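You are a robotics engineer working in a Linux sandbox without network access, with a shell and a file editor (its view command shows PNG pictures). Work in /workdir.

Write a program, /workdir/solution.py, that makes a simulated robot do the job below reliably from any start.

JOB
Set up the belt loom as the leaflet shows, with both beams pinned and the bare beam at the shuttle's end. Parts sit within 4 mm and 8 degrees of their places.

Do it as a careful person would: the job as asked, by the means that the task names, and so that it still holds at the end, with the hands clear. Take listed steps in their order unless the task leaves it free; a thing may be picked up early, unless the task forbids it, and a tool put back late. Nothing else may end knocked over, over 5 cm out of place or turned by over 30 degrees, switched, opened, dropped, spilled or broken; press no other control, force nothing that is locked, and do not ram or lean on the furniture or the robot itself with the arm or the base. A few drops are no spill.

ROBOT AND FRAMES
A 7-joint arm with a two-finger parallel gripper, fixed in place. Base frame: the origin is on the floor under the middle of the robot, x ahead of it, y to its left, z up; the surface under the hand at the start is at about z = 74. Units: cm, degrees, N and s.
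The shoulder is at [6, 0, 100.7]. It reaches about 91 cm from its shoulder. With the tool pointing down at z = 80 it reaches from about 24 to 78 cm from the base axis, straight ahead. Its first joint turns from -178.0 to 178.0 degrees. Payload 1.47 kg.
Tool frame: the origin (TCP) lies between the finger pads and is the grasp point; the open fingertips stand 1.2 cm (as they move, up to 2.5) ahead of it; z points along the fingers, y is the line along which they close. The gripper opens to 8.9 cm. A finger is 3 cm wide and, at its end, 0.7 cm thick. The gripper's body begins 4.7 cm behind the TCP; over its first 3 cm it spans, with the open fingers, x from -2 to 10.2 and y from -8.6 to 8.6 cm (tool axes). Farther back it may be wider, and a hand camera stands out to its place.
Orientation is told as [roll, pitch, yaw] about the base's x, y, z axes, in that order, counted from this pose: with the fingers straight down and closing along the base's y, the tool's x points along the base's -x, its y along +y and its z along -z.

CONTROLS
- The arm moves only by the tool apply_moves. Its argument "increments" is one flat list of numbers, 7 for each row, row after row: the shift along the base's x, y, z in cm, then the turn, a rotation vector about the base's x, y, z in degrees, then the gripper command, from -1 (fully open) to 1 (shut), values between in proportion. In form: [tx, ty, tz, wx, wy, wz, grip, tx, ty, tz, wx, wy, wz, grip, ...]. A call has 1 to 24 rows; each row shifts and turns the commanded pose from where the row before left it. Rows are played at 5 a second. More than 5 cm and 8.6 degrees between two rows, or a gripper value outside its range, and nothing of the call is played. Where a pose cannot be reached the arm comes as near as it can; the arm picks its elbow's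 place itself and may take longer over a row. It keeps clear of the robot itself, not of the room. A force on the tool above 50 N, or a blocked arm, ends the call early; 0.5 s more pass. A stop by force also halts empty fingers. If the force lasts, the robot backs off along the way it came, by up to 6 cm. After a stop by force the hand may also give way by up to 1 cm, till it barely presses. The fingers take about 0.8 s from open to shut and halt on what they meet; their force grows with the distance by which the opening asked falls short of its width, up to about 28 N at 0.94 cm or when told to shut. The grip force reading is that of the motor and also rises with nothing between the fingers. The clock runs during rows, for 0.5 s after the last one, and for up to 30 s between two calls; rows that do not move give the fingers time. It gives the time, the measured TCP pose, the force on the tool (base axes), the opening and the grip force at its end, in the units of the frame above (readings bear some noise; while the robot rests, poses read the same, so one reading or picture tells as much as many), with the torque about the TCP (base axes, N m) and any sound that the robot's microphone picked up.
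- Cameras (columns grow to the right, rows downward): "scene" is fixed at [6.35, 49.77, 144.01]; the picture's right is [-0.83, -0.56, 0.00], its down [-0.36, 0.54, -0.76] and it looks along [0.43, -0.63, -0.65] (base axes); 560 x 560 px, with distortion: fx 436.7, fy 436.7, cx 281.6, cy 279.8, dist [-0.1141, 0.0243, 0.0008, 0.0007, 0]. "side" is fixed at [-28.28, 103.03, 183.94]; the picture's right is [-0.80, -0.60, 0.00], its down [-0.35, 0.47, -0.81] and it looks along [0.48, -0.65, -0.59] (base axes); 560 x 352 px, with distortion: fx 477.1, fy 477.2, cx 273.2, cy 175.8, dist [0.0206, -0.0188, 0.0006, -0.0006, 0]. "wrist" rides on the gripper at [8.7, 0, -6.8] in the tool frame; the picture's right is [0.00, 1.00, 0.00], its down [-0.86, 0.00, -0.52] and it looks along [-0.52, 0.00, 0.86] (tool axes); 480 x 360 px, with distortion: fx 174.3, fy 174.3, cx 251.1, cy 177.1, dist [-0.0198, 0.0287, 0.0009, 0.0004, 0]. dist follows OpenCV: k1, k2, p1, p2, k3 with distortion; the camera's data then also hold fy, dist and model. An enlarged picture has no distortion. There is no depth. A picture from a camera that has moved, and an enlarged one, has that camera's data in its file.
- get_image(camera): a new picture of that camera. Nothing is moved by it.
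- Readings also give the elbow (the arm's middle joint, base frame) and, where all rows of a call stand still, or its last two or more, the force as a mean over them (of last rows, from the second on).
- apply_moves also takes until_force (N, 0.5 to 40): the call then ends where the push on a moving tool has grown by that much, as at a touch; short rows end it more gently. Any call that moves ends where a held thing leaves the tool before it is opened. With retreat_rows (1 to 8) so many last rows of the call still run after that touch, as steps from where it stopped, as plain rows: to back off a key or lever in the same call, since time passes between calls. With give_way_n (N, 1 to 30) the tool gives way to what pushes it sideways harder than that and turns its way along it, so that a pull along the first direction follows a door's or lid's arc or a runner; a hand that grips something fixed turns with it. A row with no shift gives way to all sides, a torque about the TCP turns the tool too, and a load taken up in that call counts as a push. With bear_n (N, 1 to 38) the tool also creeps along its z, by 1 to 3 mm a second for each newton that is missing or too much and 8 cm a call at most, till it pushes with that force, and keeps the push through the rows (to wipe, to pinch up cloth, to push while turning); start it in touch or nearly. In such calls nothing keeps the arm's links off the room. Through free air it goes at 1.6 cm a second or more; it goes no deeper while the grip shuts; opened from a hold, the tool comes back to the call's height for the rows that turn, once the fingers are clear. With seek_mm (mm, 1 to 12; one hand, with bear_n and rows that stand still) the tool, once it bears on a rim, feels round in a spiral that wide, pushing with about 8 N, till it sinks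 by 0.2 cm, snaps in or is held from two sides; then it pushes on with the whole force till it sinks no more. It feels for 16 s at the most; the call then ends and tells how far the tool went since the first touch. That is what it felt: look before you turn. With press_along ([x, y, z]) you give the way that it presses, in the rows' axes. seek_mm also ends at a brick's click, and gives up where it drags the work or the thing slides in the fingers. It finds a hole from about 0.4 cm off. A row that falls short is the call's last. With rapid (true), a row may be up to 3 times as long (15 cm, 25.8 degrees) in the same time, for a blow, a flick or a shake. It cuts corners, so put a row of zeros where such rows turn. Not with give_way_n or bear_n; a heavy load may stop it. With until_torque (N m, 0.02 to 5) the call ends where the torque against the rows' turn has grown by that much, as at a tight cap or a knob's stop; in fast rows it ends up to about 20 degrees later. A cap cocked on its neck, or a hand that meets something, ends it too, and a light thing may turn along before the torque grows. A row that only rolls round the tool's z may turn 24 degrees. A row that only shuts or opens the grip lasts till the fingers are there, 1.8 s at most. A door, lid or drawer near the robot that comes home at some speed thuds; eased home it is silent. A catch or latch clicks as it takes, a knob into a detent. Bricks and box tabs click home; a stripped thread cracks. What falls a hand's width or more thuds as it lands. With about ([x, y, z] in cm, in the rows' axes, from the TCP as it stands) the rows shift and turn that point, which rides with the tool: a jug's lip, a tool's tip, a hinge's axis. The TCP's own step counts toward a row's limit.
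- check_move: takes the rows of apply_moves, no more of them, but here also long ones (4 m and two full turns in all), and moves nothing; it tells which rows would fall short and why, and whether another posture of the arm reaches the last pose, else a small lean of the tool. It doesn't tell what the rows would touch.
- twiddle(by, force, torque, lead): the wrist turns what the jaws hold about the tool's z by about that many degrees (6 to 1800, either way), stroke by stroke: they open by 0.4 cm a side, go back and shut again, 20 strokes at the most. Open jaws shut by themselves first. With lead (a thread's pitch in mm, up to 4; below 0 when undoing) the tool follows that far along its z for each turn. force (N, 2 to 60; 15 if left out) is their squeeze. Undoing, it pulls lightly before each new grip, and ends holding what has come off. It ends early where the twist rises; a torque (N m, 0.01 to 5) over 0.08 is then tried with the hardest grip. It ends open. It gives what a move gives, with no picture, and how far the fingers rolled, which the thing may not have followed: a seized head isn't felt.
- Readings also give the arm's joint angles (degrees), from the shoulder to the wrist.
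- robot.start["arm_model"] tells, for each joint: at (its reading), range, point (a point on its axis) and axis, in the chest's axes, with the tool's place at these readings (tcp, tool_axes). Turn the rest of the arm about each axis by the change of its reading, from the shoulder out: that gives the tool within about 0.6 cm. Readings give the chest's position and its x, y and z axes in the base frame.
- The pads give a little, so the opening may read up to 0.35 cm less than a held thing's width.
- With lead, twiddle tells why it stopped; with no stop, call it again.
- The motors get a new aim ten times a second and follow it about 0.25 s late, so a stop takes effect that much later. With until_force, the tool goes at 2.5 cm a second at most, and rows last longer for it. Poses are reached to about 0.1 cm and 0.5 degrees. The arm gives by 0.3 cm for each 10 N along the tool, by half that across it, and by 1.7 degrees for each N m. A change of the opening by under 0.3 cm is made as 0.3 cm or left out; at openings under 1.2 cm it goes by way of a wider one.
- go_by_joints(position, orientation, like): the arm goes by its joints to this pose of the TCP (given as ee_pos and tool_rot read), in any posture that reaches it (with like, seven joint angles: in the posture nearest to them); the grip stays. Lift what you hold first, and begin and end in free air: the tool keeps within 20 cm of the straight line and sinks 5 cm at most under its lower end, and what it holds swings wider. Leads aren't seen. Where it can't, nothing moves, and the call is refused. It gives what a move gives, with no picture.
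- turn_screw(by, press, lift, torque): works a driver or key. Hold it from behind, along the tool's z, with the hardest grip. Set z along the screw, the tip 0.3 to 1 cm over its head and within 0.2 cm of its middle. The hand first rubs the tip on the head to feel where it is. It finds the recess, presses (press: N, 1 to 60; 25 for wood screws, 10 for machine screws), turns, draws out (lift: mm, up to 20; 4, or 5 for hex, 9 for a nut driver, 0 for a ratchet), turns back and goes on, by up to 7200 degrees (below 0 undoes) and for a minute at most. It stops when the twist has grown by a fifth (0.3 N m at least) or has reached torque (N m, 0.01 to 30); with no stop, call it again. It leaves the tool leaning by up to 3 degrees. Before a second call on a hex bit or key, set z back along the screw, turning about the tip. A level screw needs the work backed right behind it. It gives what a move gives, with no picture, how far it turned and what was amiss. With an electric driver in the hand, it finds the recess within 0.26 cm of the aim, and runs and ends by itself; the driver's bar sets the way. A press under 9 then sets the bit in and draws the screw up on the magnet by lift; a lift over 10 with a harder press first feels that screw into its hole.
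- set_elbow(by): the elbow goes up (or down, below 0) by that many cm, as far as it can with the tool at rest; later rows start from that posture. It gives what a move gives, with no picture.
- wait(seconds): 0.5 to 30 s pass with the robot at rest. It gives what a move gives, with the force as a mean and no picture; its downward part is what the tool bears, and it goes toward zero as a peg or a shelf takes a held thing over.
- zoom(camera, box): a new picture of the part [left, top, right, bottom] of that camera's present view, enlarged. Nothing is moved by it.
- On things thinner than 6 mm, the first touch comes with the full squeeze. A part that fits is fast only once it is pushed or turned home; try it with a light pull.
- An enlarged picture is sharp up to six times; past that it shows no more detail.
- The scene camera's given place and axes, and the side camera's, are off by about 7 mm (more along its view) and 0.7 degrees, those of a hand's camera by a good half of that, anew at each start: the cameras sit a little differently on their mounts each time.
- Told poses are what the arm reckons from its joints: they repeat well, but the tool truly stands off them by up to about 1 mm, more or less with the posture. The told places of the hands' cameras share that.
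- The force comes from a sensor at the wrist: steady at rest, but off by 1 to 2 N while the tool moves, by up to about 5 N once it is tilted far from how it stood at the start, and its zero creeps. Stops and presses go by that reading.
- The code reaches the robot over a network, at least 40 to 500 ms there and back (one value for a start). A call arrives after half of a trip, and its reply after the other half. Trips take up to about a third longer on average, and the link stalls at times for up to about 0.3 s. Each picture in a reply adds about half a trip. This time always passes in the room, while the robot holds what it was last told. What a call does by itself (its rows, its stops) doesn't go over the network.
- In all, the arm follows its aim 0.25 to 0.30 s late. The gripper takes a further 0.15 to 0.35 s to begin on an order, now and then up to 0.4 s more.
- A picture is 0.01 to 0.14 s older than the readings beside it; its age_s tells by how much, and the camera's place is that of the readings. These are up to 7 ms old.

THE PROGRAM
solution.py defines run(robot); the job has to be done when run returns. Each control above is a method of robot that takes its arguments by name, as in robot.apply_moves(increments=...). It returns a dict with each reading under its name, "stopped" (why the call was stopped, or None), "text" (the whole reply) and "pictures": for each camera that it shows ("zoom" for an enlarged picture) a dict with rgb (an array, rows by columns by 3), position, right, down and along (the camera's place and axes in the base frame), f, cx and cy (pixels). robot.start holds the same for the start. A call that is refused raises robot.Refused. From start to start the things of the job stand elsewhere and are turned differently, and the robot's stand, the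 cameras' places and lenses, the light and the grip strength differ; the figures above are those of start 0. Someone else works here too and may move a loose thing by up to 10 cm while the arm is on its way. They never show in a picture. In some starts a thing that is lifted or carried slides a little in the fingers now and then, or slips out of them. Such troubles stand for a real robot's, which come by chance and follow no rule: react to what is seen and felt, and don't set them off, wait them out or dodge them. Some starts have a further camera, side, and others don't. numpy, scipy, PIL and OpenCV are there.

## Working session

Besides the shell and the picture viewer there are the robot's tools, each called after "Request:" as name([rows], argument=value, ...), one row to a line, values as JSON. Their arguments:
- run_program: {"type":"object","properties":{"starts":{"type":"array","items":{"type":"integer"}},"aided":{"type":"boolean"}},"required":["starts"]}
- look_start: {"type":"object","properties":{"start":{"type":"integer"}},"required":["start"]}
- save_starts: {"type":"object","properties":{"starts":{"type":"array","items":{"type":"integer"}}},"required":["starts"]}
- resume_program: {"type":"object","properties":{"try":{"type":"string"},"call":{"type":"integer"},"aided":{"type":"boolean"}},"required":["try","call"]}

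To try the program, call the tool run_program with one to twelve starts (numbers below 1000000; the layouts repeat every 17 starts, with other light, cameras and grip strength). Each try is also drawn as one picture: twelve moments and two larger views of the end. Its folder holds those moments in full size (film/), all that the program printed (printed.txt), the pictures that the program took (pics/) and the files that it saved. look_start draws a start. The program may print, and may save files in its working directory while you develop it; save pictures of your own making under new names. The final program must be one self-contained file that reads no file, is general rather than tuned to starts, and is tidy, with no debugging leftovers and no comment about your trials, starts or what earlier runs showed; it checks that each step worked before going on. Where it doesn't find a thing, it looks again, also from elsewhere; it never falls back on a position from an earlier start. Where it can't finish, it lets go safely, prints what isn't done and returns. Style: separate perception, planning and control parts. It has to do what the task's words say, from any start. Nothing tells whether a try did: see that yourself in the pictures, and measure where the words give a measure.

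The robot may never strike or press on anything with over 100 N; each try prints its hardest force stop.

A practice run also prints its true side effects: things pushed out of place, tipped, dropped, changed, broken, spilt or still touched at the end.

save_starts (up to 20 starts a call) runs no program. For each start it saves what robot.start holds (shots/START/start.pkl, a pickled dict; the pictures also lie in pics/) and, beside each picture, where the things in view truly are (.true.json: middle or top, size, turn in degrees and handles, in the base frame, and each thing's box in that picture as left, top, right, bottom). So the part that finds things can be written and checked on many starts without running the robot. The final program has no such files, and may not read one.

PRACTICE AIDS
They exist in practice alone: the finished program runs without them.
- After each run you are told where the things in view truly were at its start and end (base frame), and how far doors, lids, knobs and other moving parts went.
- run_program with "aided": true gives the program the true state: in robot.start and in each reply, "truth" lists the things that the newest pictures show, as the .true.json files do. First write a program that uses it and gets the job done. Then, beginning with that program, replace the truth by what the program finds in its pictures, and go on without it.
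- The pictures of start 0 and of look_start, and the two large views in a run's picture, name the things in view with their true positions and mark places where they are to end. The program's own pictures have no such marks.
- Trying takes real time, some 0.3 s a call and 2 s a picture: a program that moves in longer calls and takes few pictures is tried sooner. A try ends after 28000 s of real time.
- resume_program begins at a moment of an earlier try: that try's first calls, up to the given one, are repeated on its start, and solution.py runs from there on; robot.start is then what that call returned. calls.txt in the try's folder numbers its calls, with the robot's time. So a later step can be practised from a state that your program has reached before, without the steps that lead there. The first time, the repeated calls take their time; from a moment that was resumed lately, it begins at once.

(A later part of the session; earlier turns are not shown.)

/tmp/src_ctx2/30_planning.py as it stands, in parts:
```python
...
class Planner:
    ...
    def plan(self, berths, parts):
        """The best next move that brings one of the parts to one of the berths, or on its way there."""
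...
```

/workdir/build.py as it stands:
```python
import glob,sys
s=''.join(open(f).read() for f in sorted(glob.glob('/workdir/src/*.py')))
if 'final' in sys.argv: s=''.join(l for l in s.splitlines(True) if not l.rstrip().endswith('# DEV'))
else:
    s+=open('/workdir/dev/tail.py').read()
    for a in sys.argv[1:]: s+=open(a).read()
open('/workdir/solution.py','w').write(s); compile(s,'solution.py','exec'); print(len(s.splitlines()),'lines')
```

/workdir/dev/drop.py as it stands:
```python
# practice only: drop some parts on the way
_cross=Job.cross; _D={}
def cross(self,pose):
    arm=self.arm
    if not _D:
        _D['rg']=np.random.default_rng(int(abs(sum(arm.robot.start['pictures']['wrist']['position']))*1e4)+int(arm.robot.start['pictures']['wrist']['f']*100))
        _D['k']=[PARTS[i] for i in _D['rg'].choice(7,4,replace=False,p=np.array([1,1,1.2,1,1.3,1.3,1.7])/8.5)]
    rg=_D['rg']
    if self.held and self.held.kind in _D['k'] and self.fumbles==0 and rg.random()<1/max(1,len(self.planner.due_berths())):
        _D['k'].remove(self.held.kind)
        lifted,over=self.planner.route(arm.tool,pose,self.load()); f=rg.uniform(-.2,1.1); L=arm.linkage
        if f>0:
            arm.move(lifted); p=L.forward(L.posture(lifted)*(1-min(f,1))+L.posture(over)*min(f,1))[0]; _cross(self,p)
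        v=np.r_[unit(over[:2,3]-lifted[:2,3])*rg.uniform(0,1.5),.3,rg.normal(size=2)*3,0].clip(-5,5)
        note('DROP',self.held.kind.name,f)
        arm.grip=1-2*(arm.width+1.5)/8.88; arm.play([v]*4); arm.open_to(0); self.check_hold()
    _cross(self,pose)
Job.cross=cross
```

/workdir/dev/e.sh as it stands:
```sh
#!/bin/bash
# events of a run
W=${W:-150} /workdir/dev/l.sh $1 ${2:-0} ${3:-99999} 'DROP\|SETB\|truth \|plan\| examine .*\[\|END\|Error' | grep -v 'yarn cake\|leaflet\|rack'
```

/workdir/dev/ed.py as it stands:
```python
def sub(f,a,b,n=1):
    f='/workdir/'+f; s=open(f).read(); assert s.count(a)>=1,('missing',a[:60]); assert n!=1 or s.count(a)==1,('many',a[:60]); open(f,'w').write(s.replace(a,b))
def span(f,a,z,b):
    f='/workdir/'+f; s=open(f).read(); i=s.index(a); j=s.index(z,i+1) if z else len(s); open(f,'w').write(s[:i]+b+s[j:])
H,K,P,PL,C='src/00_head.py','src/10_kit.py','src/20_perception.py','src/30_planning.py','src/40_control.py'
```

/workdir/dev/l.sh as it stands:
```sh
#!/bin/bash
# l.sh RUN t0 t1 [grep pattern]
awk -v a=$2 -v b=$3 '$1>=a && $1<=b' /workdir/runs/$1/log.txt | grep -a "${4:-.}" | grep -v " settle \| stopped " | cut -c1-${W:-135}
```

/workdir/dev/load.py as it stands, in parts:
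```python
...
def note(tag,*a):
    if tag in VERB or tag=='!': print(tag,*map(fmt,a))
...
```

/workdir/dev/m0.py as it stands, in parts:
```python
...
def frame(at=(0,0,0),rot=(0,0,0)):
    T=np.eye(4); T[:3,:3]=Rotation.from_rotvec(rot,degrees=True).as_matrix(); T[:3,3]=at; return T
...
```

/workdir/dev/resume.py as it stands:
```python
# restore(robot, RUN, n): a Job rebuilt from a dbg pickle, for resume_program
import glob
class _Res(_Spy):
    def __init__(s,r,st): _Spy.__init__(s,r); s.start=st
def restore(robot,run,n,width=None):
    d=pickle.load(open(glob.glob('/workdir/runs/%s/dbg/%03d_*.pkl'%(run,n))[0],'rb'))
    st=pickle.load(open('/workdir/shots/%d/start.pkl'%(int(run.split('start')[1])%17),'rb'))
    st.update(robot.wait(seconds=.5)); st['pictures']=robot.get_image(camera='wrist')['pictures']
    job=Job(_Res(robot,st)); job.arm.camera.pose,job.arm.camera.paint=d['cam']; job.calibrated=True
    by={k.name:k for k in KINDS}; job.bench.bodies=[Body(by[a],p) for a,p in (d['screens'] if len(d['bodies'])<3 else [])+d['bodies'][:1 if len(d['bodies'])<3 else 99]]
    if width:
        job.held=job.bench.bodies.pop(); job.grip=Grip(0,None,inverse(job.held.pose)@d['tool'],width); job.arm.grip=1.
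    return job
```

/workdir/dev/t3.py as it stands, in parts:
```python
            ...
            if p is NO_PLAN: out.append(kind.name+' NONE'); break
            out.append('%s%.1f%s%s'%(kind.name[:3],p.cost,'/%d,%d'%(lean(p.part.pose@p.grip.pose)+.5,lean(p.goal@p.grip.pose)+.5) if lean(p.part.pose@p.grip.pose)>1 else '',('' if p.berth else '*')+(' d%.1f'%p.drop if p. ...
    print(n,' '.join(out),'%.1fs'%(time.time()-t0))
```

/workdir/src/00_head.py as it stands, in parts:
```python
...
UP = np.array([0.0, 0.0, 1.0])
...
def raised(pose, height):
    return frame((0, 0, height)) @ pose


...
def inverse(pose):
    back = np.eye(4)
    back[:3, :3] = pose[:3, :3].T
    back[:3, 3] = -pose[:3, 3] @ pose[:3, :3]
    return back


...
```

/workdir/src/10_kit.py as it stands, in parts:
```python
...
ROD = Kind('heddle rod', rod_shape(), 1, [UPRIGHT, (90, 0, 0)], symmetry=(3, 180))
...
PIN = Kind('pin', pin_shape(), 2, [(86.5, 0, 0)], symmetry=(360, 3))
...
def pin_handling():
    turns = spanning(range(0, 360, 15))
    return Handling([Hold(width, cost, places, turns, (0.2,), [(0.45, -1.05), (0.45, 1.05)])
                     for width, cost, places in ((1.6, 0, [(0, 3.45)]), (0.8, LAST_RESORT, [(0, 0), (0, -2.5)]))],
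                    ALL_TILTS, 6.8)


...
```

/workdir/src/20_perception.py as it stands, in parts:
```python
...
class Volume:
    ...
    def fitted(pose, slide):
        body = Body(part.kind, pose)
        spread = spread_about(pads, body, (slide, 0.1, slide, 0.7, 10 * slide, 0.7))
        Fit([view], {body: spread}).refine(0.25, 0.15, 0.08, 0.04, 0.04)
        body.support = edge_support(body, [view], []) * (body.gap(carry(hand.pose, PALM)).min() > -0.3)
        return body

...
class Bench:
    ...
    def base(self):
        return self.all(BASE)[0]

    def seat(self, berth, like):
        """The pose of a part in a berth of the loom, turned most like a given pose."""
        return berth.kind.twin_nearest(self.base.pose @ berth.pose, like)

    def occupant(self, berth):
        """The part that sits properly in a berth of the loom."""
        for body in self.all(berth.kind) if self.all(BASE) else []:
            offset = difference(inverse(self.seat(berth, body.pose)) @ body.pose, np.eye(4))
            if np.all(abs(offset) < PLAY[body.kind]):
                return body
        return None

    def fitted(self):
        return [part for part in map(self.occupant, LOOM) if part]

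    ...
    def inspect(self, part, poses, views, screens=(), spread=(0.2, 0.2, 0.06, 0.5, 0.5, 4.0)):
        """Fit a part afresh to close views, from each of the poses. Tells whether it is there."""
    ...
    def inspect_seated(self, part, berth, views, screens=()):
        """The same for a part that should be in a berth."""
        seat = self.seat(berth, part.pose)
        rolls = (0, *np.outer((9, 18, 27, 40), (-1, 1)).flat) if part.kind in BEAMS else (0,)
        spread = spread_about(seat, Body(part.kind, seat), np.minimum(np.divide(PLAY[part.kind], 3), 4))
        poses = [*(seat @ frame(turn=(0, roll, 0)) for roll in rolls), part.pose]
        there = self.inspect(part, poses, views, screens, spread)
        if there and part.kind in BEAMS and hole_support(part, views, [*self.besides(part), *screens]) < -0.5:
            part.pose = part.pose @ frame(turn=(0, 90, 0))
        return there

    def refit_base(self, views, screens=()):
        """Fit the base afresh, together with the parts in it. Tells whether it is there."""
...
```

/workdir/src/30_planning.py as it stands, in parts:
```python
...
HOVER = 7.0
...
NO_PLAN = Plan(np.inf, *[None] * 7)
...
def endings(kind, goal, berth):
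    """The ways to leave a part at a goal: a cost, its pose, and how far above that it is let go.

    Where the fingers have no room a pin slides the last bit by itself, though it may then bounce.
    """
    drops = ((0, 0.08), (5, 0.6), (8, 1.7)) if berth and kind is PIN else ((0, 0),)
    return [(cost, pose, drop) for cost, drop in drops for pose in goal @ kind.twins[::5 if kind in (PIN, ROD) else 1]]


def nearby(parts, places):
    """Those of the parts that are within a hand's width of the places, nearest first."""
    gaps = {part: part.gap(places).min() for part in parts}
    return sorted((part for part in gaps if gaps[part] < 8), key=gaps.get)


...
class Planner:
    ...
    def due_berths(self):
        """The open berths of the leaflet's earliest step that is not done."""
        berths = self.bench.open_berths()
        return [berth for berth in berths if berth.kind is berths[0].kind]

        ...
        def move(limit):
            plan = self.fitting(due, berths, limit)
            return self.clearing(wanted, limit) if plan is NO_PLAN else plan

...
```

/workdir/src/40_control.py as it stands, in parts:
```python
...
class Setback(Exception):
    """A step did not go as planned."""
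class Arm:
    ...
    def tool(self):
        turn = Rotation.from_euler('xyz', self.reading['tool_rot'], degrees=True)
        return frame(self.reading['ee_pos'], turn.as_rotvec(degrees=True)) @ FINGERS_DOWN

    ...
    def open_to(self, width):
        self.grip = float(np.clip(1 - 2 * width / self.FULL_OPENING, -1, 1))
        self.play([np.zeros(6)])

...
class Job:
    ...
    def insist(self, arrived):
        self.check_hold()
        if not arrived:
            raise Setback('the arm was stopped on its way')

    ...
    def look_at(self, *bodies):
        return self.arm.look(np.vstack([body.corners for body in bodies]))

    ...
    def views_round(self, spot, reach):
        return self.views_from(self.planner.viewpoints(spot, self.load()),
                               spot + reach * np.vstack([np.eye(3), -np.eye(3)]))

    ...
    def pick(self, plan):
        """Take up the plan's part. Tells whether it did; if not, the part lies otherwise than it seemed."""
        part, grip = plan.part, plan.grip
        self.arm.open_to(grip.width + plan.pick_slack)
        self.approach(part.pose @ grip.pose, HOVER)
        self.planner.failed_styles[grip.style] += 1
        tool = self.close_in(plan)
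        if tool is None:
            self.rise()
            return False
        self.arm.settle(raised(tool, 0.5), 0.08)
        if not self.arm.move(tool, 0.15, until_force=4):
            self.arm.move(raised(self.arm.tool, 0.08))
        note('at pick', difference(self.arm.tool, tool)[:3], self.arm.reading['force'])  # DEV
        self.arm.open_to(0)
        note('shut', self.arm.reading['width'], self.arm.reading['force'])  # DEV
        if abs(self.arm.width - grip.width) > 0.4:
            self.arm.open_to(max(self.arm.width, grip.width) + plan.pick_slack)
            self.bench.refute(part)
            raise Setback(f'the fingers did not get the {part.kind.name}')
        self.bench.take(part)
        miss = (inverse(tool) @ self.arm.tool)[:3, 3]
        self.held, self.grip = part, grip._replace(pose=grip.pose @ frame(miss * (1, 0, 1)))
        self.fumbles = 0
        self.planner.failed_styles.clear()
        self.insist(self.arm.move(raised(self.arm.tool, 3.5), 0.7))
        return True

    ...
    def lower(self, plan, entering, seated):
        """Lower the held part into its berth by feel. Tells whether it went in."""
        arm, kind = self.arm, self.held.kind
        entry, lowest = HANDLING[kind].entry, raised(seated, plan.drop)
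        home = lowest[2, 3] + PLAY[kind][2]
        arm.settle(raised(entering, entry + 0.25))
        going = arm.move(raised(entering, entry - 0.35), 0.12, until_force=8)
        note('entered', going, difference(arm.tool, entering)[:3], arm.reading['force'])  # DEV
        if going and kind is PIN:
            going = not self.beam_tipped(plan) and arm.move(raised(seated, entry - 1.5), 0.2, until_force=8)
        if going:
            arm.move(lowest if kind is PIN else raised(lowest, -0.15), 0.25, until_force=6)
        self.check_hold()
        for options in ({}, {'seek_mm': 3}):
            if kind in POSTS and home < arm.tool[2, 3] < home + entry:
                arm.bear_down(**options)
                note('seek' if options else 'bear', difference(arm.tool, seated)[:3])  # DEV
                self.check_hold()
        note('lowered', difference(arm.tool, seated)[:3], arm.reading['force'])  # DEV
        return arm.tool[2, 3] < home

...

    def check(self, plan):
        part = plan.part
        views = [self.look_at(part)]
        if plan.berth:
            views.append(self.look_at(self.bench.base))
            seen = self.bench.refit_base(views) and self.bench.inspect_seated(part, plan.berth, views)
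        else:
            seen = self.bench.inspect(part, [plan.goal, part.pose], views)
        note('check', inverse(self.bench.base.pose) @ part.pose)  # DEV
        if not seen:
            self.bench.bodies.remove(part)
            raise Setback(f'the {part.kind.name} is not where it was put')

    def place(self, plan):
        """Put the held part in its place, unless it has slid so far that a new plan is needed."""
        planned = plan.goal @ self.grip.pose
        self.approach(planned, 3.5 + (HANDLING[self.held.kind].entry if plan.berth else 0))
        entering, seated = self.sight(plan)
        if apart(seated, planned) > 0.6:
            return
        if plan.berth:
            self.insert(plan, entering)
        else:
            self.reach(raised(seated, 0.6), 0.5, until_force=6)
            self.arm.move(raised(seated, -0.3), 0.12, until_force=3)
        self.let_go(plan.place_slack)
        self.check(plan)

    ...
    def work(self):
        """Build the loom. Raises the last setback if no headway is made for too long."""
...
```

```bash
cd /workdir && python3 - <<'E'
exec(open('/workdir/dev/ed.py').read())
sub(K,'(1.6, 0, [(0, 3.45)])','(1.6, 0, [(0, 3.25)])')
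sub(PL,'''    drops = ((0, 0.08), (5, 0.6), (8, 1.7)) if berth and kind is PIN else ((0, 0),)
    return [(cost, pose, drop) for cost, drop in drops for pose in goal @ kind.twins[::5 if kind in (PIN, ROD) else 1]]
''','''    drops = ((0, 0.25), (4, 0.6), (7, 1.7)) if berth and kind is PIN else ((0, 0),)
    poses = goal @ kind.twins[::5 if kind in (PIN, ROD) else 1]
    return [(cost, pose, drop) for cost, drop in drops for pose in poses]
''')
sub(PL,"a cost, its pose, and how far above that it is let go.","a cost, its pose, and how far above that it may be let go.")
sub(C,"arm.move(lowest if kind is PIN else raised(lowest, -0.15), 0.25","arm.move(raised(lowest, -0.15), 0.25")
sub(C,'''        self.insist(self.arm.move(raised(self.arm.tool, 3.5), 0.7))
''','''        self.insist(self.arm.move(frame(way_out(part)) @ self.arm.tool, 0.7))
''')
sub(PL,'def nearby(','''def way_out(part):
    """The shift that lifts a part free. A standing pin goes along its own axis, as it may be in a hole."""
    axis = part.pose[:3, 2]
    return 6 * axis if part.kind is PIN and axis[2] > 0.9 else 3.5 * UP


def nearby(''')
span(C,'    def check(self, plan):','    def place(','''    def check(self, plan):
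        """Look where the part has come to rest; from three sides if that does not seem to be its berth."""
        part, berth = plan.part, plan.berth
        views = [self.look_at(part)]
        if berth:
            views.append(self.look_at(self.bench.base))
            seen = self.bench.refit_base(views) and self.bench.inspect_seated(part, berth, views)
            if not seen or self.bench.occupant(berth) is not part:
                note('doubt', seen)  # DEV
                seen = self.bench.inspect_seated(part, berth, self.views_round(part.centre, part.shape.radius + 3))
        else:
            seen = self.bench.inspect(part, [plan.goal, part.pose], views)
        note('check', inverse(self.bench.base.pose) @ part.pose)  # DEV
        if not seen:
            self.bench.bodies.remove(part)
            raise Setback(f'the {part.kind.name} is not where it was put')

''')
sub(P,'''        """The same for a part that should be in a berth."""
''','''        """The same for a part that should be in a berth. A beam may be rolled, a pin stand beside its hole."""
''')
sub(P,'''        there = self.inspect(part, poses, views, screens, spread)
''','''        if part.kind is PIN:
            poses += [self.base.pose @ berth.pose @ frame(1.15 * UP, (0, roll, 0)) for roll in range(-14, 15, 7)]
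        there = self.inspect(part, poses, views, screens, spread)
''')
E
grep -n "way_out\|ways_out" src/*.py; sed -i "s/p.drop>.1 else/p.drop>.3 else/" dev/t3.py
python3 dev/t3.py 0 1 2 3 4 5 6 7 8 9 10 11 12 13 14 15 16 | sed 's/ .* bar/ bar/'; ls runs/040_start106/dbg | tail -22
```

```text
src/30_planning.py:155:def way_out(part):
src/30_planning.py:317:    def ways_out(self, part, terrain):
src/30_planning.py:351:            for shift, gain in self.ways_out(part, terrain):
src/40_control.py:265:        self.insist(self.arm.move(frame(way_out(part)) @ self.arm.tool, 0.7))
0 bar0.4/8,8 pin0.0 pin0.0 hed1.5 2.3s
1 bar0.0 pin0.0 pin0.5 hed0.0 1.7s
2 bar1.2 pin0.0 pin0.0 hed1.5 1.2s
3 bar0.0 pin0.3 pin1.8/10,10 hed1.1/8,8 3.2s
4 bar0.0 pin0.0 pin0.6/10,10 hed0.0 4.9s
5 bar0.0 pin0.0 pin0.6/10,10 hed0.0 1.1s
6 bar0.0 pin0.0 pin0.0 hed0.0 3.6s
7 bar0.0 pin0.6/10,10 pin4.5/20,20 hed0.4/8,8 4.0s
8 bar0.0 pin0.0 pin0.0 hed0.0 3.0s
9 bar0.0 pin0.6/10,10 pin0.6/10,10 hed0.0 2.1s
10 bar0.0 pin0.0 pin0.6/10,10 hed0.0 4.2s
11 bar0.0 pin0.0 pin0.0 hed0.0 1.0s
12 bar0.0 pin0.0 pin0.0 hed0.0 1.2s
13 bar0.0 pin0.0 pin0.6/10,10 hed1.5 1.4s
14 bar0.0 pin0.0 pin0.0 hed0.0 2.5s
15 bar0.0 pin0.0 pin0.0 hed1.5 1.2s
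16 bar0.0 pin0.0 pin0.0 hed0.0 1.7s
059_sight.pkl
060_inspect.pkl
061_sight.pkl
062_inspect.pkl
063_inspect.pkl
064_inspect.pkl
065_inspect.pkl
066_sight.pkl
067_sight.pkl
068_inspect.pkl
069_inspect.pkl
070_inspect.pkl
071_inspect.pkl
072_inspect.pkl
073_inspect.pkl
074_inspect.pkl
075_inspect.pkl
076_inspect.pkl
077_inspect.pkl
078_inspect.pkl
079_inspect.pkl
080_inspect.pkl
```

```bash
cd /workdir && sed -i 's/\bway_out\b/lift_off/' src/30_planning.py src/40_control.py && cat > dev/x8.py <<'E'
class _Enough(Exception): pass
def run(robot):
    job=restore(robot,'040_start106',61,1.6); b=job.bench
    pin=job.held; job.held=None; job.arm.open_to(3.6)
    if job.arm.tool[2,3]<88: job.arm.move(raised(job.arm.tool,HOVER),1.5)
    berth=job.planner.due_berths()[0]; pin.pose=raised(b.seat(berth,pin.pose),.1); b.bodies.append(pin)
    b.table=np.array([(x,y,74.) for x in np.arange(26,90,.5) for y in np.arange(-55,55,.5)]); b.untouched=False; job.unsure=False
    step=job.step
    def s():
        if len(b.fitted())>=11: raise _Enough
        step()
    job.step=s
    try:
        try: job.check(NO_PLAN._replace(part=pin,berth=berth,goal=pin.pose))
        except Setback as e: note('SETBACK',e); job.unsure=True
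        job.work()
    except _Enough: pass
    except Exception: traceback.print_exc(file=_log); print(traceback.format_exc()[-300:])
    note('END')
E
python3 build.py dev/resume.py dev/x8.py
```

```text
2279 lines
```

Request:
resume_program(try="039_start106", call=391, aided=true)

```text
start 106: the program ran to its end; ended at 617 s after 46 calls; force stops 0; side effects: none; picture: runs/047_start106/film.png
truly, at the start (base frame, cm): loom base middle [48.4, 5.2, 75.3], turned -5.0 degrees; short post middle [61.1, 47.6, 77.8], turned -160.0 degrees; short post middle [42.2, 39.5, 77.8], turned 6.0 degrees; short post middle [46.8, 44.6, 77.8], turned 84.0 degrees; short post middle [63.4, 43.2, 77.8], turned -178.0 degrees; tall post middle [56.6, 29.8, 80.8], turned -99.0 degrees; tall post middle [55.7, 23.8, 80.8], turned -99.0 degrees; red warp beam middle [60.0, -8.8, 75.2], turned -89.0 degrees; bare beam middle [51.3, -14.1, 75.2], turned -90.0 degrees; heddle rod middle [63.0, -29.5, 77.9], turned -96.0 degrees; brass pin middle [59.6, -33.1, 78.9], turned -96.0 degrees; brass pin middle [65.5, -33.8, 78.9], turned -96.0 degrees; weaving shuttle middle [39.4, 27.7, 75.2], turned 150.0 degrees; post rack middle [53.6, 30.2, 75.3], turned -99.0 degrees
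truly, at the end (base frame, cm): loom base middle [47.9, 4.9, 75.3], turned -5.0 degrees; short post middle [61.7, 8.5, 78.8], turned -6.0 degrees; short post middle [34.0, 1.3, 78.8], turned -5.0 degrees; short post middle [34.9, 10.8, 78.8], turned 175.0 degrees; short post middle [60.9, -1.0, 78.8], turned 175.0 degrees; tall post middle [45.8, 9.9, 80.8], turned 175.0 degrees; tall post middle [45.0, 0.4, 80.8], turned -5.0 degrees; red warp beam middle [34.5, 6.1, 81.0], turned -5.0 degrees; bare beam middle [61.4, 3.8, 81.0], turned -5.0 degrees; heddle rod middle [63.0, -29.5, 78.0], turned -96.0 degrees; brass pin middle [33.8, -1.6, 79.7], turned 137.0 degrees; brass pin middle [60.7, -4.0, 79.7], turned -41.0 degrees; weaving shuttle middle [53.4, 4.3, 77.2], turned -5.0 degrees; leaflet middle [89.4, 1.6, 87.3], turned -90.0 degrees; pin rack middle [62.8, -31.0, 75.8], turned -96.0 degrees; post rack middle [53.6, 30.2, 75.3], turned -99.0 degrees
```

```bash
cd /workdir && W=150 dev/l.sh 047_start106 0 9999 | grep -v " show \|truth [lpsrhtcw]" | head -90
```

```text
561 base (-0.27 -0.20 -0.11 0.04 -0.04 -0.34) 0.52
561 guess pin [60.88 -4.00 79.70|1.7 0.0 103.1] 0.25
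561 guess pin [60.85 -4.09 79.77|1.8 -0.0 64.1] 0.23
561 guess pin [60.78 -4.09 80.83|11.5 -0.1 -95.0] 0.43
561 guess pin [60.51 -4.21 80.85|7.4 0.2 -113.0] 0.64
561 guess pin [60.29 -4.11 80.86|3.6 -0.1 -106.9] 0.57
561 guess pin [60.67 -3.95 80.85|7.5 0.1 88.1] 0.28
561 guess pin [60.44 -3.98 80.85|12.7 -0.1 85.1] 0.28
561 inspect pin [60.51 -4.21 80.85|7.4 0.2 -113.0] (-0.11 -0.19 1.06 -9.35 -0.48 131.68) 0.64 0.65
561 doubt True
573 guess pin [60.43 -4.03 79.69|2.7 -0.0 -82.9] 0.31
573 guess pin [60.47 -4.31 80.88|6.9 0.0 -125.3] 0.68
573 guess pin [60.86 -4.12 80.93|11.5 -0.2 -95.0] 0.50
573 guess pin [60.52 -4.14 80.88|6.5 0.1 -104.1] 0.61
573 guess pin [60.33 -4.06 80.85|3.6 0.1 -97.9] 0.62
573 guess pin [60.35 -4.06 80.92|4.9 0.1 76.0] 0.30
573 guess pin [60.54 -4.12 80.89|13.4 -0.0 82.0] 0.27
573 inspect pin [60.47 -4.31 80.88|6.9 0.0 -125.3] (-0.04 -0.10 0.02 0.09 0.55 -12.25) 0.68 0.70
573 check [13.38 -8.10 5.58|7.0 -0.0 -120.3]
573 ==== plan pin 0.15 [59.92 -3.92 86.39|-173.3 1.8 -140.2] [60.62 -4.02 85.25|-179.9 0.0 25.1] 2.00 2.00 True
578 stranger 0.00
579 guess pin [60.42 -4.26 80.88|7.0 -0.1 -125.6] 0.63
579 inspect pin [60.42 -4.26 80.88|7.0 -0.1 -125.6] (-0.04 0.05 -0.00 -0.13 -0.07 -0.38) 0.63 0.72
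580 guess pin [60.47 -4.27 80.88|7.3 -0.1 -126.1] 0.67
580 inspect pin [60.47 -4.27 80.88|7.3 -0.1 -126.1] (0.04 -0.01 0.01 -0.23 -0.18 -0.42) 0.67 0.77
585 at pick (0.01 -0.05 -0.05) (0.20 -0.20 0.00)
586 shut 1.61 (0.20 -0.10 -0.10)
594 truth-held (-0.07 -0.03 0.02) 1
594 stranger 0.00
596 truth-held (0.02 -0.01 0.02) 1
596 held (0.03 0.02 0.05 0.61 -0.15 -0.01) 0.75 (0.02 0.07 -0.17) 0.77
596 truth-held (0.01 -0.02 -0.04) 1
596 base (0.04 -0.02 -0.03 -0.06 0.06 -0.07) 0.66
596 guess bare beam [61.30 3.45 81.00|0.2 14.9 175.2] 0.82
596 guess bare beam [61.31 3.46 81.01|0.2 11.0 175.1] 0.72
596 guess bare beam [61.30 3.45 81.00|0.2 15.1 175.2] 0.82
596 guess bare beam [61.30 3.48 80.92|0.1 -25.4 175.3] 0.48
596 guess bare beam [61.30 3.45 80.99|0.2 15.2 175.2] 0.82
596 guess bare beam [61.29 3.49 80.90|0.7 -30.8 175.1] 0.48
596 guess bare beam [61.30 3.45 81.00|0.2 15.4 175.2] 0.82
596 guess bare beam [61.27 3.48 80.96|1.4 -40.9 173.8] 0.52
596 guess bare beam [61.28 3.48 80.94|0.8 33.6 175.6] 0.62
596 guess bare beam [61.30 3.45 80.99|0.2 15.2 175.1] 0.82
596 inspect bare beam [61.30 3.45 81.00|0.2 14.9 175.2] (0.03 -0.26 0.03 -0.16 -0.10 0.26) 0.82 0.83
596 sight (-0.05 0.02 10.29 0.38 0.16 0.10) (-0.32 -0.24 2.52)
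599 truth-held (-0.01 -0.01 -0.00) 1
599 held (-0.02 -0.02 -0.03 -0.05 0.06 -0.01) 0.77 (-0.01 -0.04 0.03) 0.77
599 truth-held (0.06 -0.08 -0.08) 0
599 base (0.01 0.01 0.02 -0.02 -0.01 -0.04) 0.66
599 guess bare beam [61.31 3.45 81.01|0.1 15.0 175.1] 0.83
599 guess bare beam [61.32 3.45 81.02|0.1 -9.6 -5.0] 0.67
599 guess bare beam [61.31 3.45 81.01|0.1 15.1 175.1] 0.83
599 guess bare beam [61.32 3.47 80.98|0.0 17.8 -4.5] 0.47
599 guess bare beam [61.31 3.45 81.01|0.1 15.3 175.1] 0.83
599 guess bare beam [61.32 3.46 80.98|0.2 -30.8 175.1] 0.47
599 guess bare beam [61.31 3.45 81.01|0.1 15.5 175.1] 0.83
599 guess bare beam [61.33 3.46 81.01|0.5 -43.7 174.8] 0.52
599 guess bare beam [61.30 3.47 80.99|0.1 35.0 175.1] 0.59
599 guess bare beam [61.31 3.45 81.02|0.2 15.2 175.1] 0.83
599 inspect bare beam [61.31 3.45 81.01|0.1 15.0 175.1] (0.00 -0.00 -0.01 0.07 -0.11 -0.01) 0.83 0.84
599 sight (-0.38 -0.25 7.54 0.46 0.13 0.06) (-0.33 -0.25 2.51)
606 entered True (-0.01 -0.08 6.49) (0.40 -0.20 -0.30)
606 truth-held (-0.01 -0.05 -0.03) 0
606 guess bare beam [61.29 3.48 80.97|0.2 14.7 175.2] 0.87
606 guess bare beam [61.31 3.47 81.00|0.0 4.6 175.1] 0.63
606 guess bare beam [61.29 3.48 80.97|0.2 14.8 175.2] 0.87
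606 guess bare beam [61.30 3.47 80.98|0.2 -10.8 175.1] 0.53
606 guess bare beam [61.29 3.48 80.97|0.2 14.9 175.2] 0.88
606 guess bare beam [61.32 3.45 81.02|0.2 -31.7 175.0] 0.52
606 guess bare beam [61.29 3.48 80.97|0.2 14.9 175.2] 0.88
606 guess bare beam [61.33 3.45 81.02|0.2 44.0 -4.9] 0.56
606 guess bare beam [61.29 3.48 80.96|0.4 35.1 175.4] 0.67
606 guess bare beam [61.29 3.48 80.97|0.2 14.8 175.2] 0.87
606 inspect bare beam [61.29 3.48 80.97|0.2 14.7 175.2] (-0.02 0.03 -0.04 -0.00 0.30 0.06) 0.87 0.88
614 lowered (0.03 0.04 0.01) (0.20 0.20 -0.90)
616 truth bare beam (61.40 3.80 81.00) -5.00 1
616 truth brass pin (60.70 -4.00 79.70) -41.00 1
616 base (0.07 -0.01 0.05 0.02 -0.01 0.03) 0.58
616 guess pin [60.74 -3.99 79.70|0.3 -0.0 64.0] 0.76
616 guess pin [60.74 -3.99 79.71|0.4 0.0 79.0] 0.75
616 guess pin [60.81 -4.00 80.86|12.6 0.1 -88.8] 0.14
616 guess pin [60.63 -4.00 80.89|6.4 -0.1 -89.0] 0.21
616 guess pin [61.09 -3.81 80.77|2.4 0.1 115.0] 0.40
616 guess pin [60.80 -3.86 80.80|8.8 -0.2 100.1] 0.48
616 guess pin [60.63 -3.82 80.89|12.6 -0.1 94.2] 0.47
616 inspect pin [60.74 -3.99 79.70|0.3 -0.0 64.0] (0.02 0.02 -0.04 0.33 -0.15 23.93) 0.76 0.77
616 check [13.51 -7.74 4.37|0.2 -0.0 69.0]
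616 END
```

```bash
cd /workdir && cp -r src keep/src_047 && python3 build.py dev/drop.py
```

```text
2265 lines
```

Request:
run_program(starts=[110,111,112,113,114,116], aided=true)

```text
start 110: the program ran to its end; ended at 2847 s after 1495 calls; force stops 0; side effects: loom pin on the floor; picture: runs/048_start110/film.png
truly, at the start (base frame, cm): loom base middle [36.5, -5.6, 75.3], turned -92.0 degrees; short post middle [61.6, 14.0, 77.8], turned 153.0 degrees; short post middle [55.1, -0.6, 77.8], turned -64.0 degrees; short post middle [50.4, 2.4, 77.8], turned 92.0 degrees; short post middle [61.7, 30.6, 77.8], turned -9.0 degrees; tall post middle [52.6, 24.3, 80.8], turned -79.0 degrees; tall post middle [53.8, 18.4, 80.8], turned -79.0 degrees; red warp beam middle [49.6, -26.2, 75.2], turned -84.0 degrees; bare beam middle [50.4, -33.6, 75.2], turned -90.0 degrees; heddle rod middle [42.8, -44.4, 77.9], turned -107.0 degrees; brass pin middle [38.8, -47.3, 78.9], turned -107.0 degrees; brass pin middle [44.5, -49.1, 78.9], turned -107.0 degrees; weaving shuttle middle [35.5, 22.7, 75.2], turned -59.0 degrees; post rack middle [49.7, 23.7, 75.3], turned -79.0 degrees
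truly, at the end (base frame, cm): loom base middle [36.6, -5.7, 75.3], turned -92.0 degrees; short post middle [31.2, -18.9, 78.8], turned 88.0 degrees; short post middle [40.9, -19.3, 78.8], turned 88.0 degrees; short post middle [42.0, 7.6, 78.8], turned 88.0 degrees; short post middle [32.4, 8.0, 78.8], turned 88.0 degrees; tall post middle [31.9, -2.9, 80.8], turned -92.0 degrees; tall post middle [41.5, -3.3, 80.8], turned 88.0 degrees; red warp beam middle [37.2, 7.8, 81.0], turned -92.0 degrees; bare beam middle [36.0, -19.1, 81.0], turned -92.0 degrees; heddle rod middle [42.8, -44.4, 78.0], turned -107.0 degrees; brass pin middle [19.3, -2.8, 2.8], turned -30.0 degrees; brass pin middle [29.4, 8.1, 79.7], turned 37.0 degrees; weaving shuttle middle [36.4, -11.1, 77.2], turned -92.0 degrees; post rack middle [49.7, 23.7, 75.3], turned -79.0 degrees; black yarn cake middle [82.0, 38.0, 77.0], turned -90.0 degrees; red yarn cake middle [83.0, 48.0, 77.0], turned -90.0 degrees
The loom is not finished (no way was found to fit the pin). Not seen in place: 1 x pin, 1 x heddle rod

start 111: the program ran to its end; ended at 2180 s after 1075 calls; force stops 0; side effects: none; picture: runs/048_start111/film.png
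truly, at the start (base frame, cm): loom base middle [45.4, -10.6, 75.3], turned 160.0 degrees; short post middle [67.5, 25.5, 77.8], turned 132.0 degrees; short post middle [48.8, 35.1, 77.8], turned -150.0 degrees; short post middle [62.7, 31.9, 75.1], turned -16.0 degrees; short post middle [67.4, 12.2, 77.8], turned -125.0 degrees; tall post middle [58.1, 17.1, 80.8], turned -82.0 degrees; tall post middle [58.9, 11.2, 80.8], turned -82.0 degrees; red warp beam middle [41.2, -29.6, 75.2], turned 86.0 degrees; bare beam middle [48.1, -37.2, 75.2], turned -92.0 degrees; heddle rod middle [50.5, -47.4, 77.9], turned -58.0 degrees; brass pin middle [50.0, -52.4, 78.9], turned -58.0 degrees; brass pin middle [55.1, -49.2, 78.9], turned -58.0 degrees; weaving shuttle middle [38.7, 19.8, 75.2], turned 48.0 degrees; pin rack middle [51.2, -48.7, 75.8], turned -58.0 degrees
truly, at the end (base frame, cm): loom base middle [45.4, -10.6, 75.3], turned 160.0 degrees; short post middle [59.7, -10.8, 78.8], turned 161.0 degrees; short post middle [31.1, -10.5, 78.8], turned -20.0 degrees; short post middle [34.4, -1.4, 78.8], turned 160.0 degrees; short post middle [56.4, -19.8, 78.8], turned 160.0 degrees; tall post middle [49.4, -7.0, 80.8], turned -21.0 degrees; tall post middle [46.1, -16.0, 80.8], turned -20.0 degrees; red warp beam middle [58.1, -15.3, 81.0], turned 160.0 degrees; bare beam middle [32.7, -5.9, 81.0], turned 160.0 degrees; heddle rod middle [50.5, -47.4, 78.0], turned -58.0 degrees; brass pin middle [60.8, -7.9, 79.7], turned -53.0 degrees; brass pin middle [48.4, -13.1, 77.2], turned 0.0 degrees; weaving shuttle middle [40.3, -8.6, 77.2], turned 159.0 degrees; leaflet middle [81.6, -9.4, 87.3], turned -88.0 degrees; pin rack middle [51.2, -48.7, 75.8],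 turned -58.0 degrees; post rack middle [55.1, 16.7, 75.3], turned -82.0 degrees
The loom is not finished (no way was found to fit the pin). Not seen in place: 1 x pin, 1 x heddle rod

start 112: the program ran to its end; ended at 916 s after 653 calls; force stops 0; side effects: none; picture: runs/048_start112/film.png
truly, at the start (base frame, cm): loom base middle [41.8, 3.9, 75.3], turned -157.0 degrees; short post middle [47.0, 44.6, 75.2], turned 89.0 degrees; short post middle [59.2, 31.9, 77.8], turned -111.0 degrees; short post middle [60.5, 22.9, 77.8], turned 121.0 degrees; short post middle [70.8, 34.2, 77.8], turned -88.0 degrees; tall post middle [52.1, 30.3, 80.8], turned -85.0 degrees; tall post middle [52.6, 24.3, 80.8], turned -85.0 degrees; red warp beam middle [37.0, -20.4, 75.2], turned -110.0 degrees; bare beam middle [48.0, -27.5, 75.2], turned -90.0 degrees; heddle rod middle [42.5, -37.7, 77.9], turned -123.0 degrees; brass pin middle [37.8, -39.5, 78.9], turned -123.0 degrees; brass pin middle [42.8, -42.7, 78.9], turned -123.0 degrees; weaving shuttle middle [31.3, 27.4, 75.2], turned 21.0 degrees; post rack middle [49.1, 30.1, 75.3], turned -85.0 degrees
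truly, at the end (base frame, cm): loom base middle [42.2, 4.0, 75.3], turned -157.0 degrees; short post middle [27.9, 3.2, 78.8], turned 23.0 degrees; short post middle [52.8, 13.7, 78.8], turned -157.0 degrees; short post middle [56.5, 4.8, 78.8], turned -157.0 degrees; short post middle [31.7, -5.7, 78.8], turned 23.0 degrees; tall post middle [46.4, 0.6, 80.8], turned -157.0 degrees; tall post middle [42.7, 9.4, 80.8], turned 23.0 degrees; red warp beam middle [54.7, 9.2, 81.0], turned 23.0 degrees; bare beam middle [29.8, -1.2, 81.0], turned -157.0 degrees; heddle rod middle [44.6, 5.0, 84.8], turned -157.0 degrees; brass pin middle [26.8, 6.0, 79.7], turned 145.0 degrees; brass pin middle [51.6, 16.4, 79.7], turned -153.0 degrees; weaving shuttle middle [37.3, 1.9, 77.2], turned 23.0 degrees; leaflet middle [76.6, -7.6, 87.3], turned -88.0 degrees; post rack middle [49.1, 30.1, 75.3], turned -85.0 degrees; pin rack middle [41.6, -39.0, 75.8], turned -123.0 degrees

start 113: the program ran to its end; ended at 1107 s after 811 calls; force stops 0; side effects: none; picture: runs/048_start113/film.png
truly, at the start (base frame, cm): loom base middle [55.3, 4.8, 75.3], turned -91.0 degrees; short post middle [38.9, 31.5, 77.8], turned -152.0 degrees; short post middle [69.4, 14.1, 77.8], turned 129.0 degrees; short post middle [40.3, -9.9, 77.8], turned 44.0 degrees; short post middle [35.0, 25.1, 77.8], turned -19.0 degrees; tall post middle [64.3, 36.5, 80.8], turned -110.0 degrees; tall post middle [62.3, 30.9, 80.8], turned -110.0 degrees; red warp beam middle [60.6, -17.6, 75.2], turned -87.0 degrees; bare beam middle [60.2, -22.7, 75.2], turned -86.0 degrees; heddle rod middle [50.8, -31.8, 77.9], turned -108.0 degrees; brass pin middle [46.7, -34.6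, 78.9], turned -108.0 degrees; brass pin middle [52.4, -36.5, 78.9], turned -108.0 degrees; weaving shuttle middle [39.8, 15.0, 75.2], turned 164.0 degrees; post rack middle [61.5, 37.5, 75.3], turned -110.0 degrees
truly, at the end (base frame, cm): loom base middle [55.2, 4.7, 75.3], turned -91.0 degrees; short post middle [50.6, 18.3, 78.8], turned 89.0 degrees; short post middle [50.2, -8.7, 78.8], turned -91.0 degrees; short post middle [60.2, 18.2, 78.8], turned 90.0 degrees; short post middle [59.8, -8.9, 78.8], turned -91.0 degrees; tall post middle [60.0, 7.1, 80.8], turned -91.0 degrees; tall post middle [50.4, 7.3, 80.8], turned 89.0 degrees; red warp beam middle [55.4, 18.2, 81.0], turned -91.0 degrees; bare beam middle [54.9, -8.8, 81.0], turned 89.0 degrees; heddle rod middle [55.2, 7.2, 84.8], turned -91.0 degrees; brass pin middle [47.1, -8.7, 79.7], turned -159.0 degrees; brass pin middle [47.5, 18.3, 79.7], turned -165.0 degrees; weaving shuttle middle [55.1, -0.7, 77.2], turned 89.0 degrees; leaflet middle [84.4, 5.3, 87.3], turned -90.0 degrees; pin rack middle [50.3, -33.2, 75.8], turned -108.0 degrees

start 114: the program ran to its end; ended at 2434 s after 2017 calls; force stops 0; side effects: none; picture: runs/048_start114/film.png
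truly, at the start (base frame, cm): loom base middle [42.0, -11.7, 75.3], turned 172.0 degrees; short post middle [58.3, 34.7, 77.8], turned 95.0 degrees; short post middle [29.6, 27.6, 77.8], turned -58.0 degrees; short post middle [32.1, 12.0, 77.8], turned -2.0 degrees; short post middle [52.4, 30.2, 77.8], turned 167.0 degrees; tall post middle [54.8, 14.6, 80.8], turned -95.0 degrees; tall post middle [54.2, 8.7, 80.8], turned -95.0 degrees; red warp beam middle [49.1, -27.3, 75.2], turned -91.0 degrees; bare beam middle [50.5, -35.1, 75.2], turned -85.0 degrees; heddle rod middle [41.4, -41.9, 77.9], turned -91.0 degrees; brass pin middle [38.3, -45.8, 78.9], turned -91.0 degrees; brass pin middle [44.3, -45.9, 78.9], turned -91.0 degrees; weaving shuttle middle [32.3, 18.9, 75.2], turned -105.0 degrees; leaflet middle [73.7, -11.3, 87.3], turned -92.0 degrees; post rack middle [51.8, 14.9, 75.3], turned -95.0 degrees; pin rack middle [41.4, -43.4, 75.8], turned -91.0 degrees
truly, at the end (base frame, cm): loom base middle [42.0, -11.7, 75.3], turned 172.0 degrees; short post middle [61.5, 28.7, 75.1], turned 33.0 degrees; short post middle [44.6, 49.0, 75.1], turned 147.0 degrees; short post middle [37.5, 33.1, 77.8], turned 45.0 degrees; short post middle [52.4, 30.2, 77.8], turned 167.0 degrees; tall post middle [54.8, 14.6, 80.8], turned -95.0 degrees; tall post middle [54.2, 8.7, 80.8], turned -95.0 degrees; red warp beam middle [49.1, -27.3, 75.2], turned -91.0 degrees; bare beam middle [50.5, -35.1, 75.2], turned -85.0 degrees; heddle rod middle [41.4, -41.6, 77.9], turned -91.0 degrees; brass pin middle [38.3, -45.8, 78.9], turned -91.0 degrees; brass pin middle [44.3, -45.9, 78.9], turned -91.0 degrees; weaving shuttle middle [30.5, 14.3, 75.1], turned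 -49.0 degrees; post rack middle [51.8, 14.9, 75.3], turned -95.0 degrees
The loom is not finished (the shuttle slipped out of the fingers). Not seen in place: 1 x shuttle, 4 x short post, 2 x tall post, 1 x red warp beam, 1 x bare beam, 2 x pin, 1 x heddle rod

start 116: the program ran to its end; ended at 1592 s after 911 calls; force stops 0; side effects: none; picture: runs/048_start116/film.png
truly, at the start (base frame, cm): loom base middle [46.7, -1.4, 75.3], turned -173.0 degrees; short post middle [54.2, 50.9, 77.8], turned -77.0 degrees; short post middle [31.4, 19.8, 77.8], turned -159.0 degrees; short post middle [45.6, 17.3, 75.2], turned 26.0 degrees; short post middle [34.7, 34.6, 77.8], turned -13.0 degrees; tall post middle [60.8, 24.7, 80.8], turned -87.0 degrees; tall post middle [61.0, 18.7, 80.8], turned -87.0 degrees; red warp beam middle [46.8, -17.6, 75.2], turned -94.0 degrees; bare beam middle [46.6, -23.3, 75.2], turned -86.0 degrees; heddle rod middle [49.2, -33.8, 77.9], turned -122.0 degrees; brass pin middle [44.5, -35.6, 78.9], turned -122.0 degrees; brass pin middle [49.6, -38.8, 78.9], turned -122.0 degrees; weaving shuttle middle [42.2, 21.7, 75.2], turned -87.0 degrees; pin rack middle [48.4, -35.1, 75.8], turned -122.0 degrees
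truly, at the end (base frame, cm): loom base middle [46.3, -1.3, 75.3], turned -173.0 degrees; short post middle [32.2, 1.8, 78.8], turned 8.0 degrees; short post middle [60.3, -4.3, 78.8], turned 7.0 degrees; short post middle [33.5, -7.8, 78.8], turned -172.0 degrees; short post middle [59.1, 5.2, 78.8], turned -173.0 degrees; tall post middle [48.2, 3.8, 80.8], turned 8.0 degrees; tall post middle [49.3, -5.7, 80.8], turned -173.0 degrees; red warp beam middle [59.7, 0.4, 81.0], turned -173.0 degrees; bare beam middle [32.9, -3.0, 81.0], turned 8.0 degrees; heddle rod middle [48.8, -1.0, 84.8], turned -173.0 degrees; brass pin middle [31.9, 4.8, 79.7], turned -167.0 degrees; brass pin middle [58.7, 8.1, 79.7], turned 161.0 degrees; weaving shuttle middle [40.9, -2.0, 77.2], turned -173.0 degrees; pin rack middle [48.4, -35.1, 75.8], turned -122.0 degrees; leaflet middle [78.1, 0.0, 87.3], turned -87.0 degrees; post rack middle [57.8, 24.5, 75.3], turned -87.0 degrees
```

```bash
cd /workdir; W=165 dev/e.sh 048_start114 0 900 | head -70
```

```text
61 examine shuttle [32.18 18.88 75.13|0.1 0.2 75.5] 0.49 [32.22 18.91 75.25|0.2 -0.0 -104.8] 0.63 0.68
95 examine pin [44.29 -45.97 78.92|0.7 -0.0 173.4] 0.44 [44.26 -45.97 78.92|0.6 0.0 171.6] 0.55 0.62
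95 ==== plan shuttle 8.61 [29.72 19.57 77.61|180.0 9.8 -14.8] [47.07 -15.08 79.50|-180.0 10.0 82.2] 1.30 2.00 True
156 SETBACK the base is no longer where it was
181 ==== plan shuttle 0.34 [38.28 41.93 109.06|180.0 11.9 107.9] [47.10 -15.11 79.53|179.5 10.5 82.3] None 2.00 True
193 SETBACK the base is no longer where it was
199 SETBACK the shuttle slipped out of the fingers
203 truth heddle rod (41.40 -41.60 77.90) -91.00 17
203 truth weaving shuttle (46.10 -33.50 76.30) -20.00 159
242 examine shuttle [46.16 -33.59 75.20|179.9 28.2 158.2] 0.46 [46.09 -33.52 76.37|159.6 -1.4 -19.8] 0.54 0.56
242 ==== plan shuttle 18.10 [45.38 -35.25 79.65|178.6 -9.6 70.5] [32.29 43.21 81.90|180.0 60.0 135.0] 2.00 2.00 False
296 truth weaving shuttle (34.20 41.40 79.00) 44.00 90
296 ==== plan shuttle 16.87 [35.79 39.70 80.43|-179.7 -59.9 133.1] [47.25 -13.89 79.57|180.0 30.0 -97.7] 2.00 2.00 True
302 SETBACK something on the table has been moved
326 ==== plan shuttle 16.94 [35.69 39.53 80.48|-179.0 -60.1 128.6] [47.23 -13.90 79.57|-180.0 30.0 -97.8] 2.00 2.00 True
479 SETBACK the shuttle does not go in
502 ==== plan shuttle 2.28 [38.24 41.90 109.00|180.0 12.0 108.0] [47.26 -13.81 79.53|-179.5 27.2 -97.5] None 2.00 True
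640 SETBACK the shuttle does not go in
664 ==== plan shuttle 2.32 [42.16 41.93 108.98|-180.0 12.0 71.9] [47.30 -13.84 79.57|-179.2 27.4 -97.6] None 2.00 True
789 SETBACK the shuttle does not go in
802 truth weaving shuttle (29.00 34.40 75.10) -121.00 152
833 examine shuttle [29.04 34.33 75.23|179.3 27.6 -121.5] 0.77 [29.00 34.27 75.22|179.7 27.5 -121.2] 0.66 0.67
833 ==== plan short post 0.00 [29.60 27.61 80.11|-179.9 0.8 32.8] [41.50 43.50 80.00|180.0 0.0 90.0] 2.00 2.00 False
857 SETBACK something on the table has been moved
880 ==== plan short post 0.00 [38.12 42.05 108.99|-179.8 11.8 108.0] [43.00 42.95 79.96|-180.0 0.0 -90.0] None 2.00 False
890 ==== plan short post 0.05 [43.06 43.00 83.43|179.9 -0.1 -90.1] [43.03 42.69 82.77|-179.9 4.2 -89.9] None 2.00 False
```

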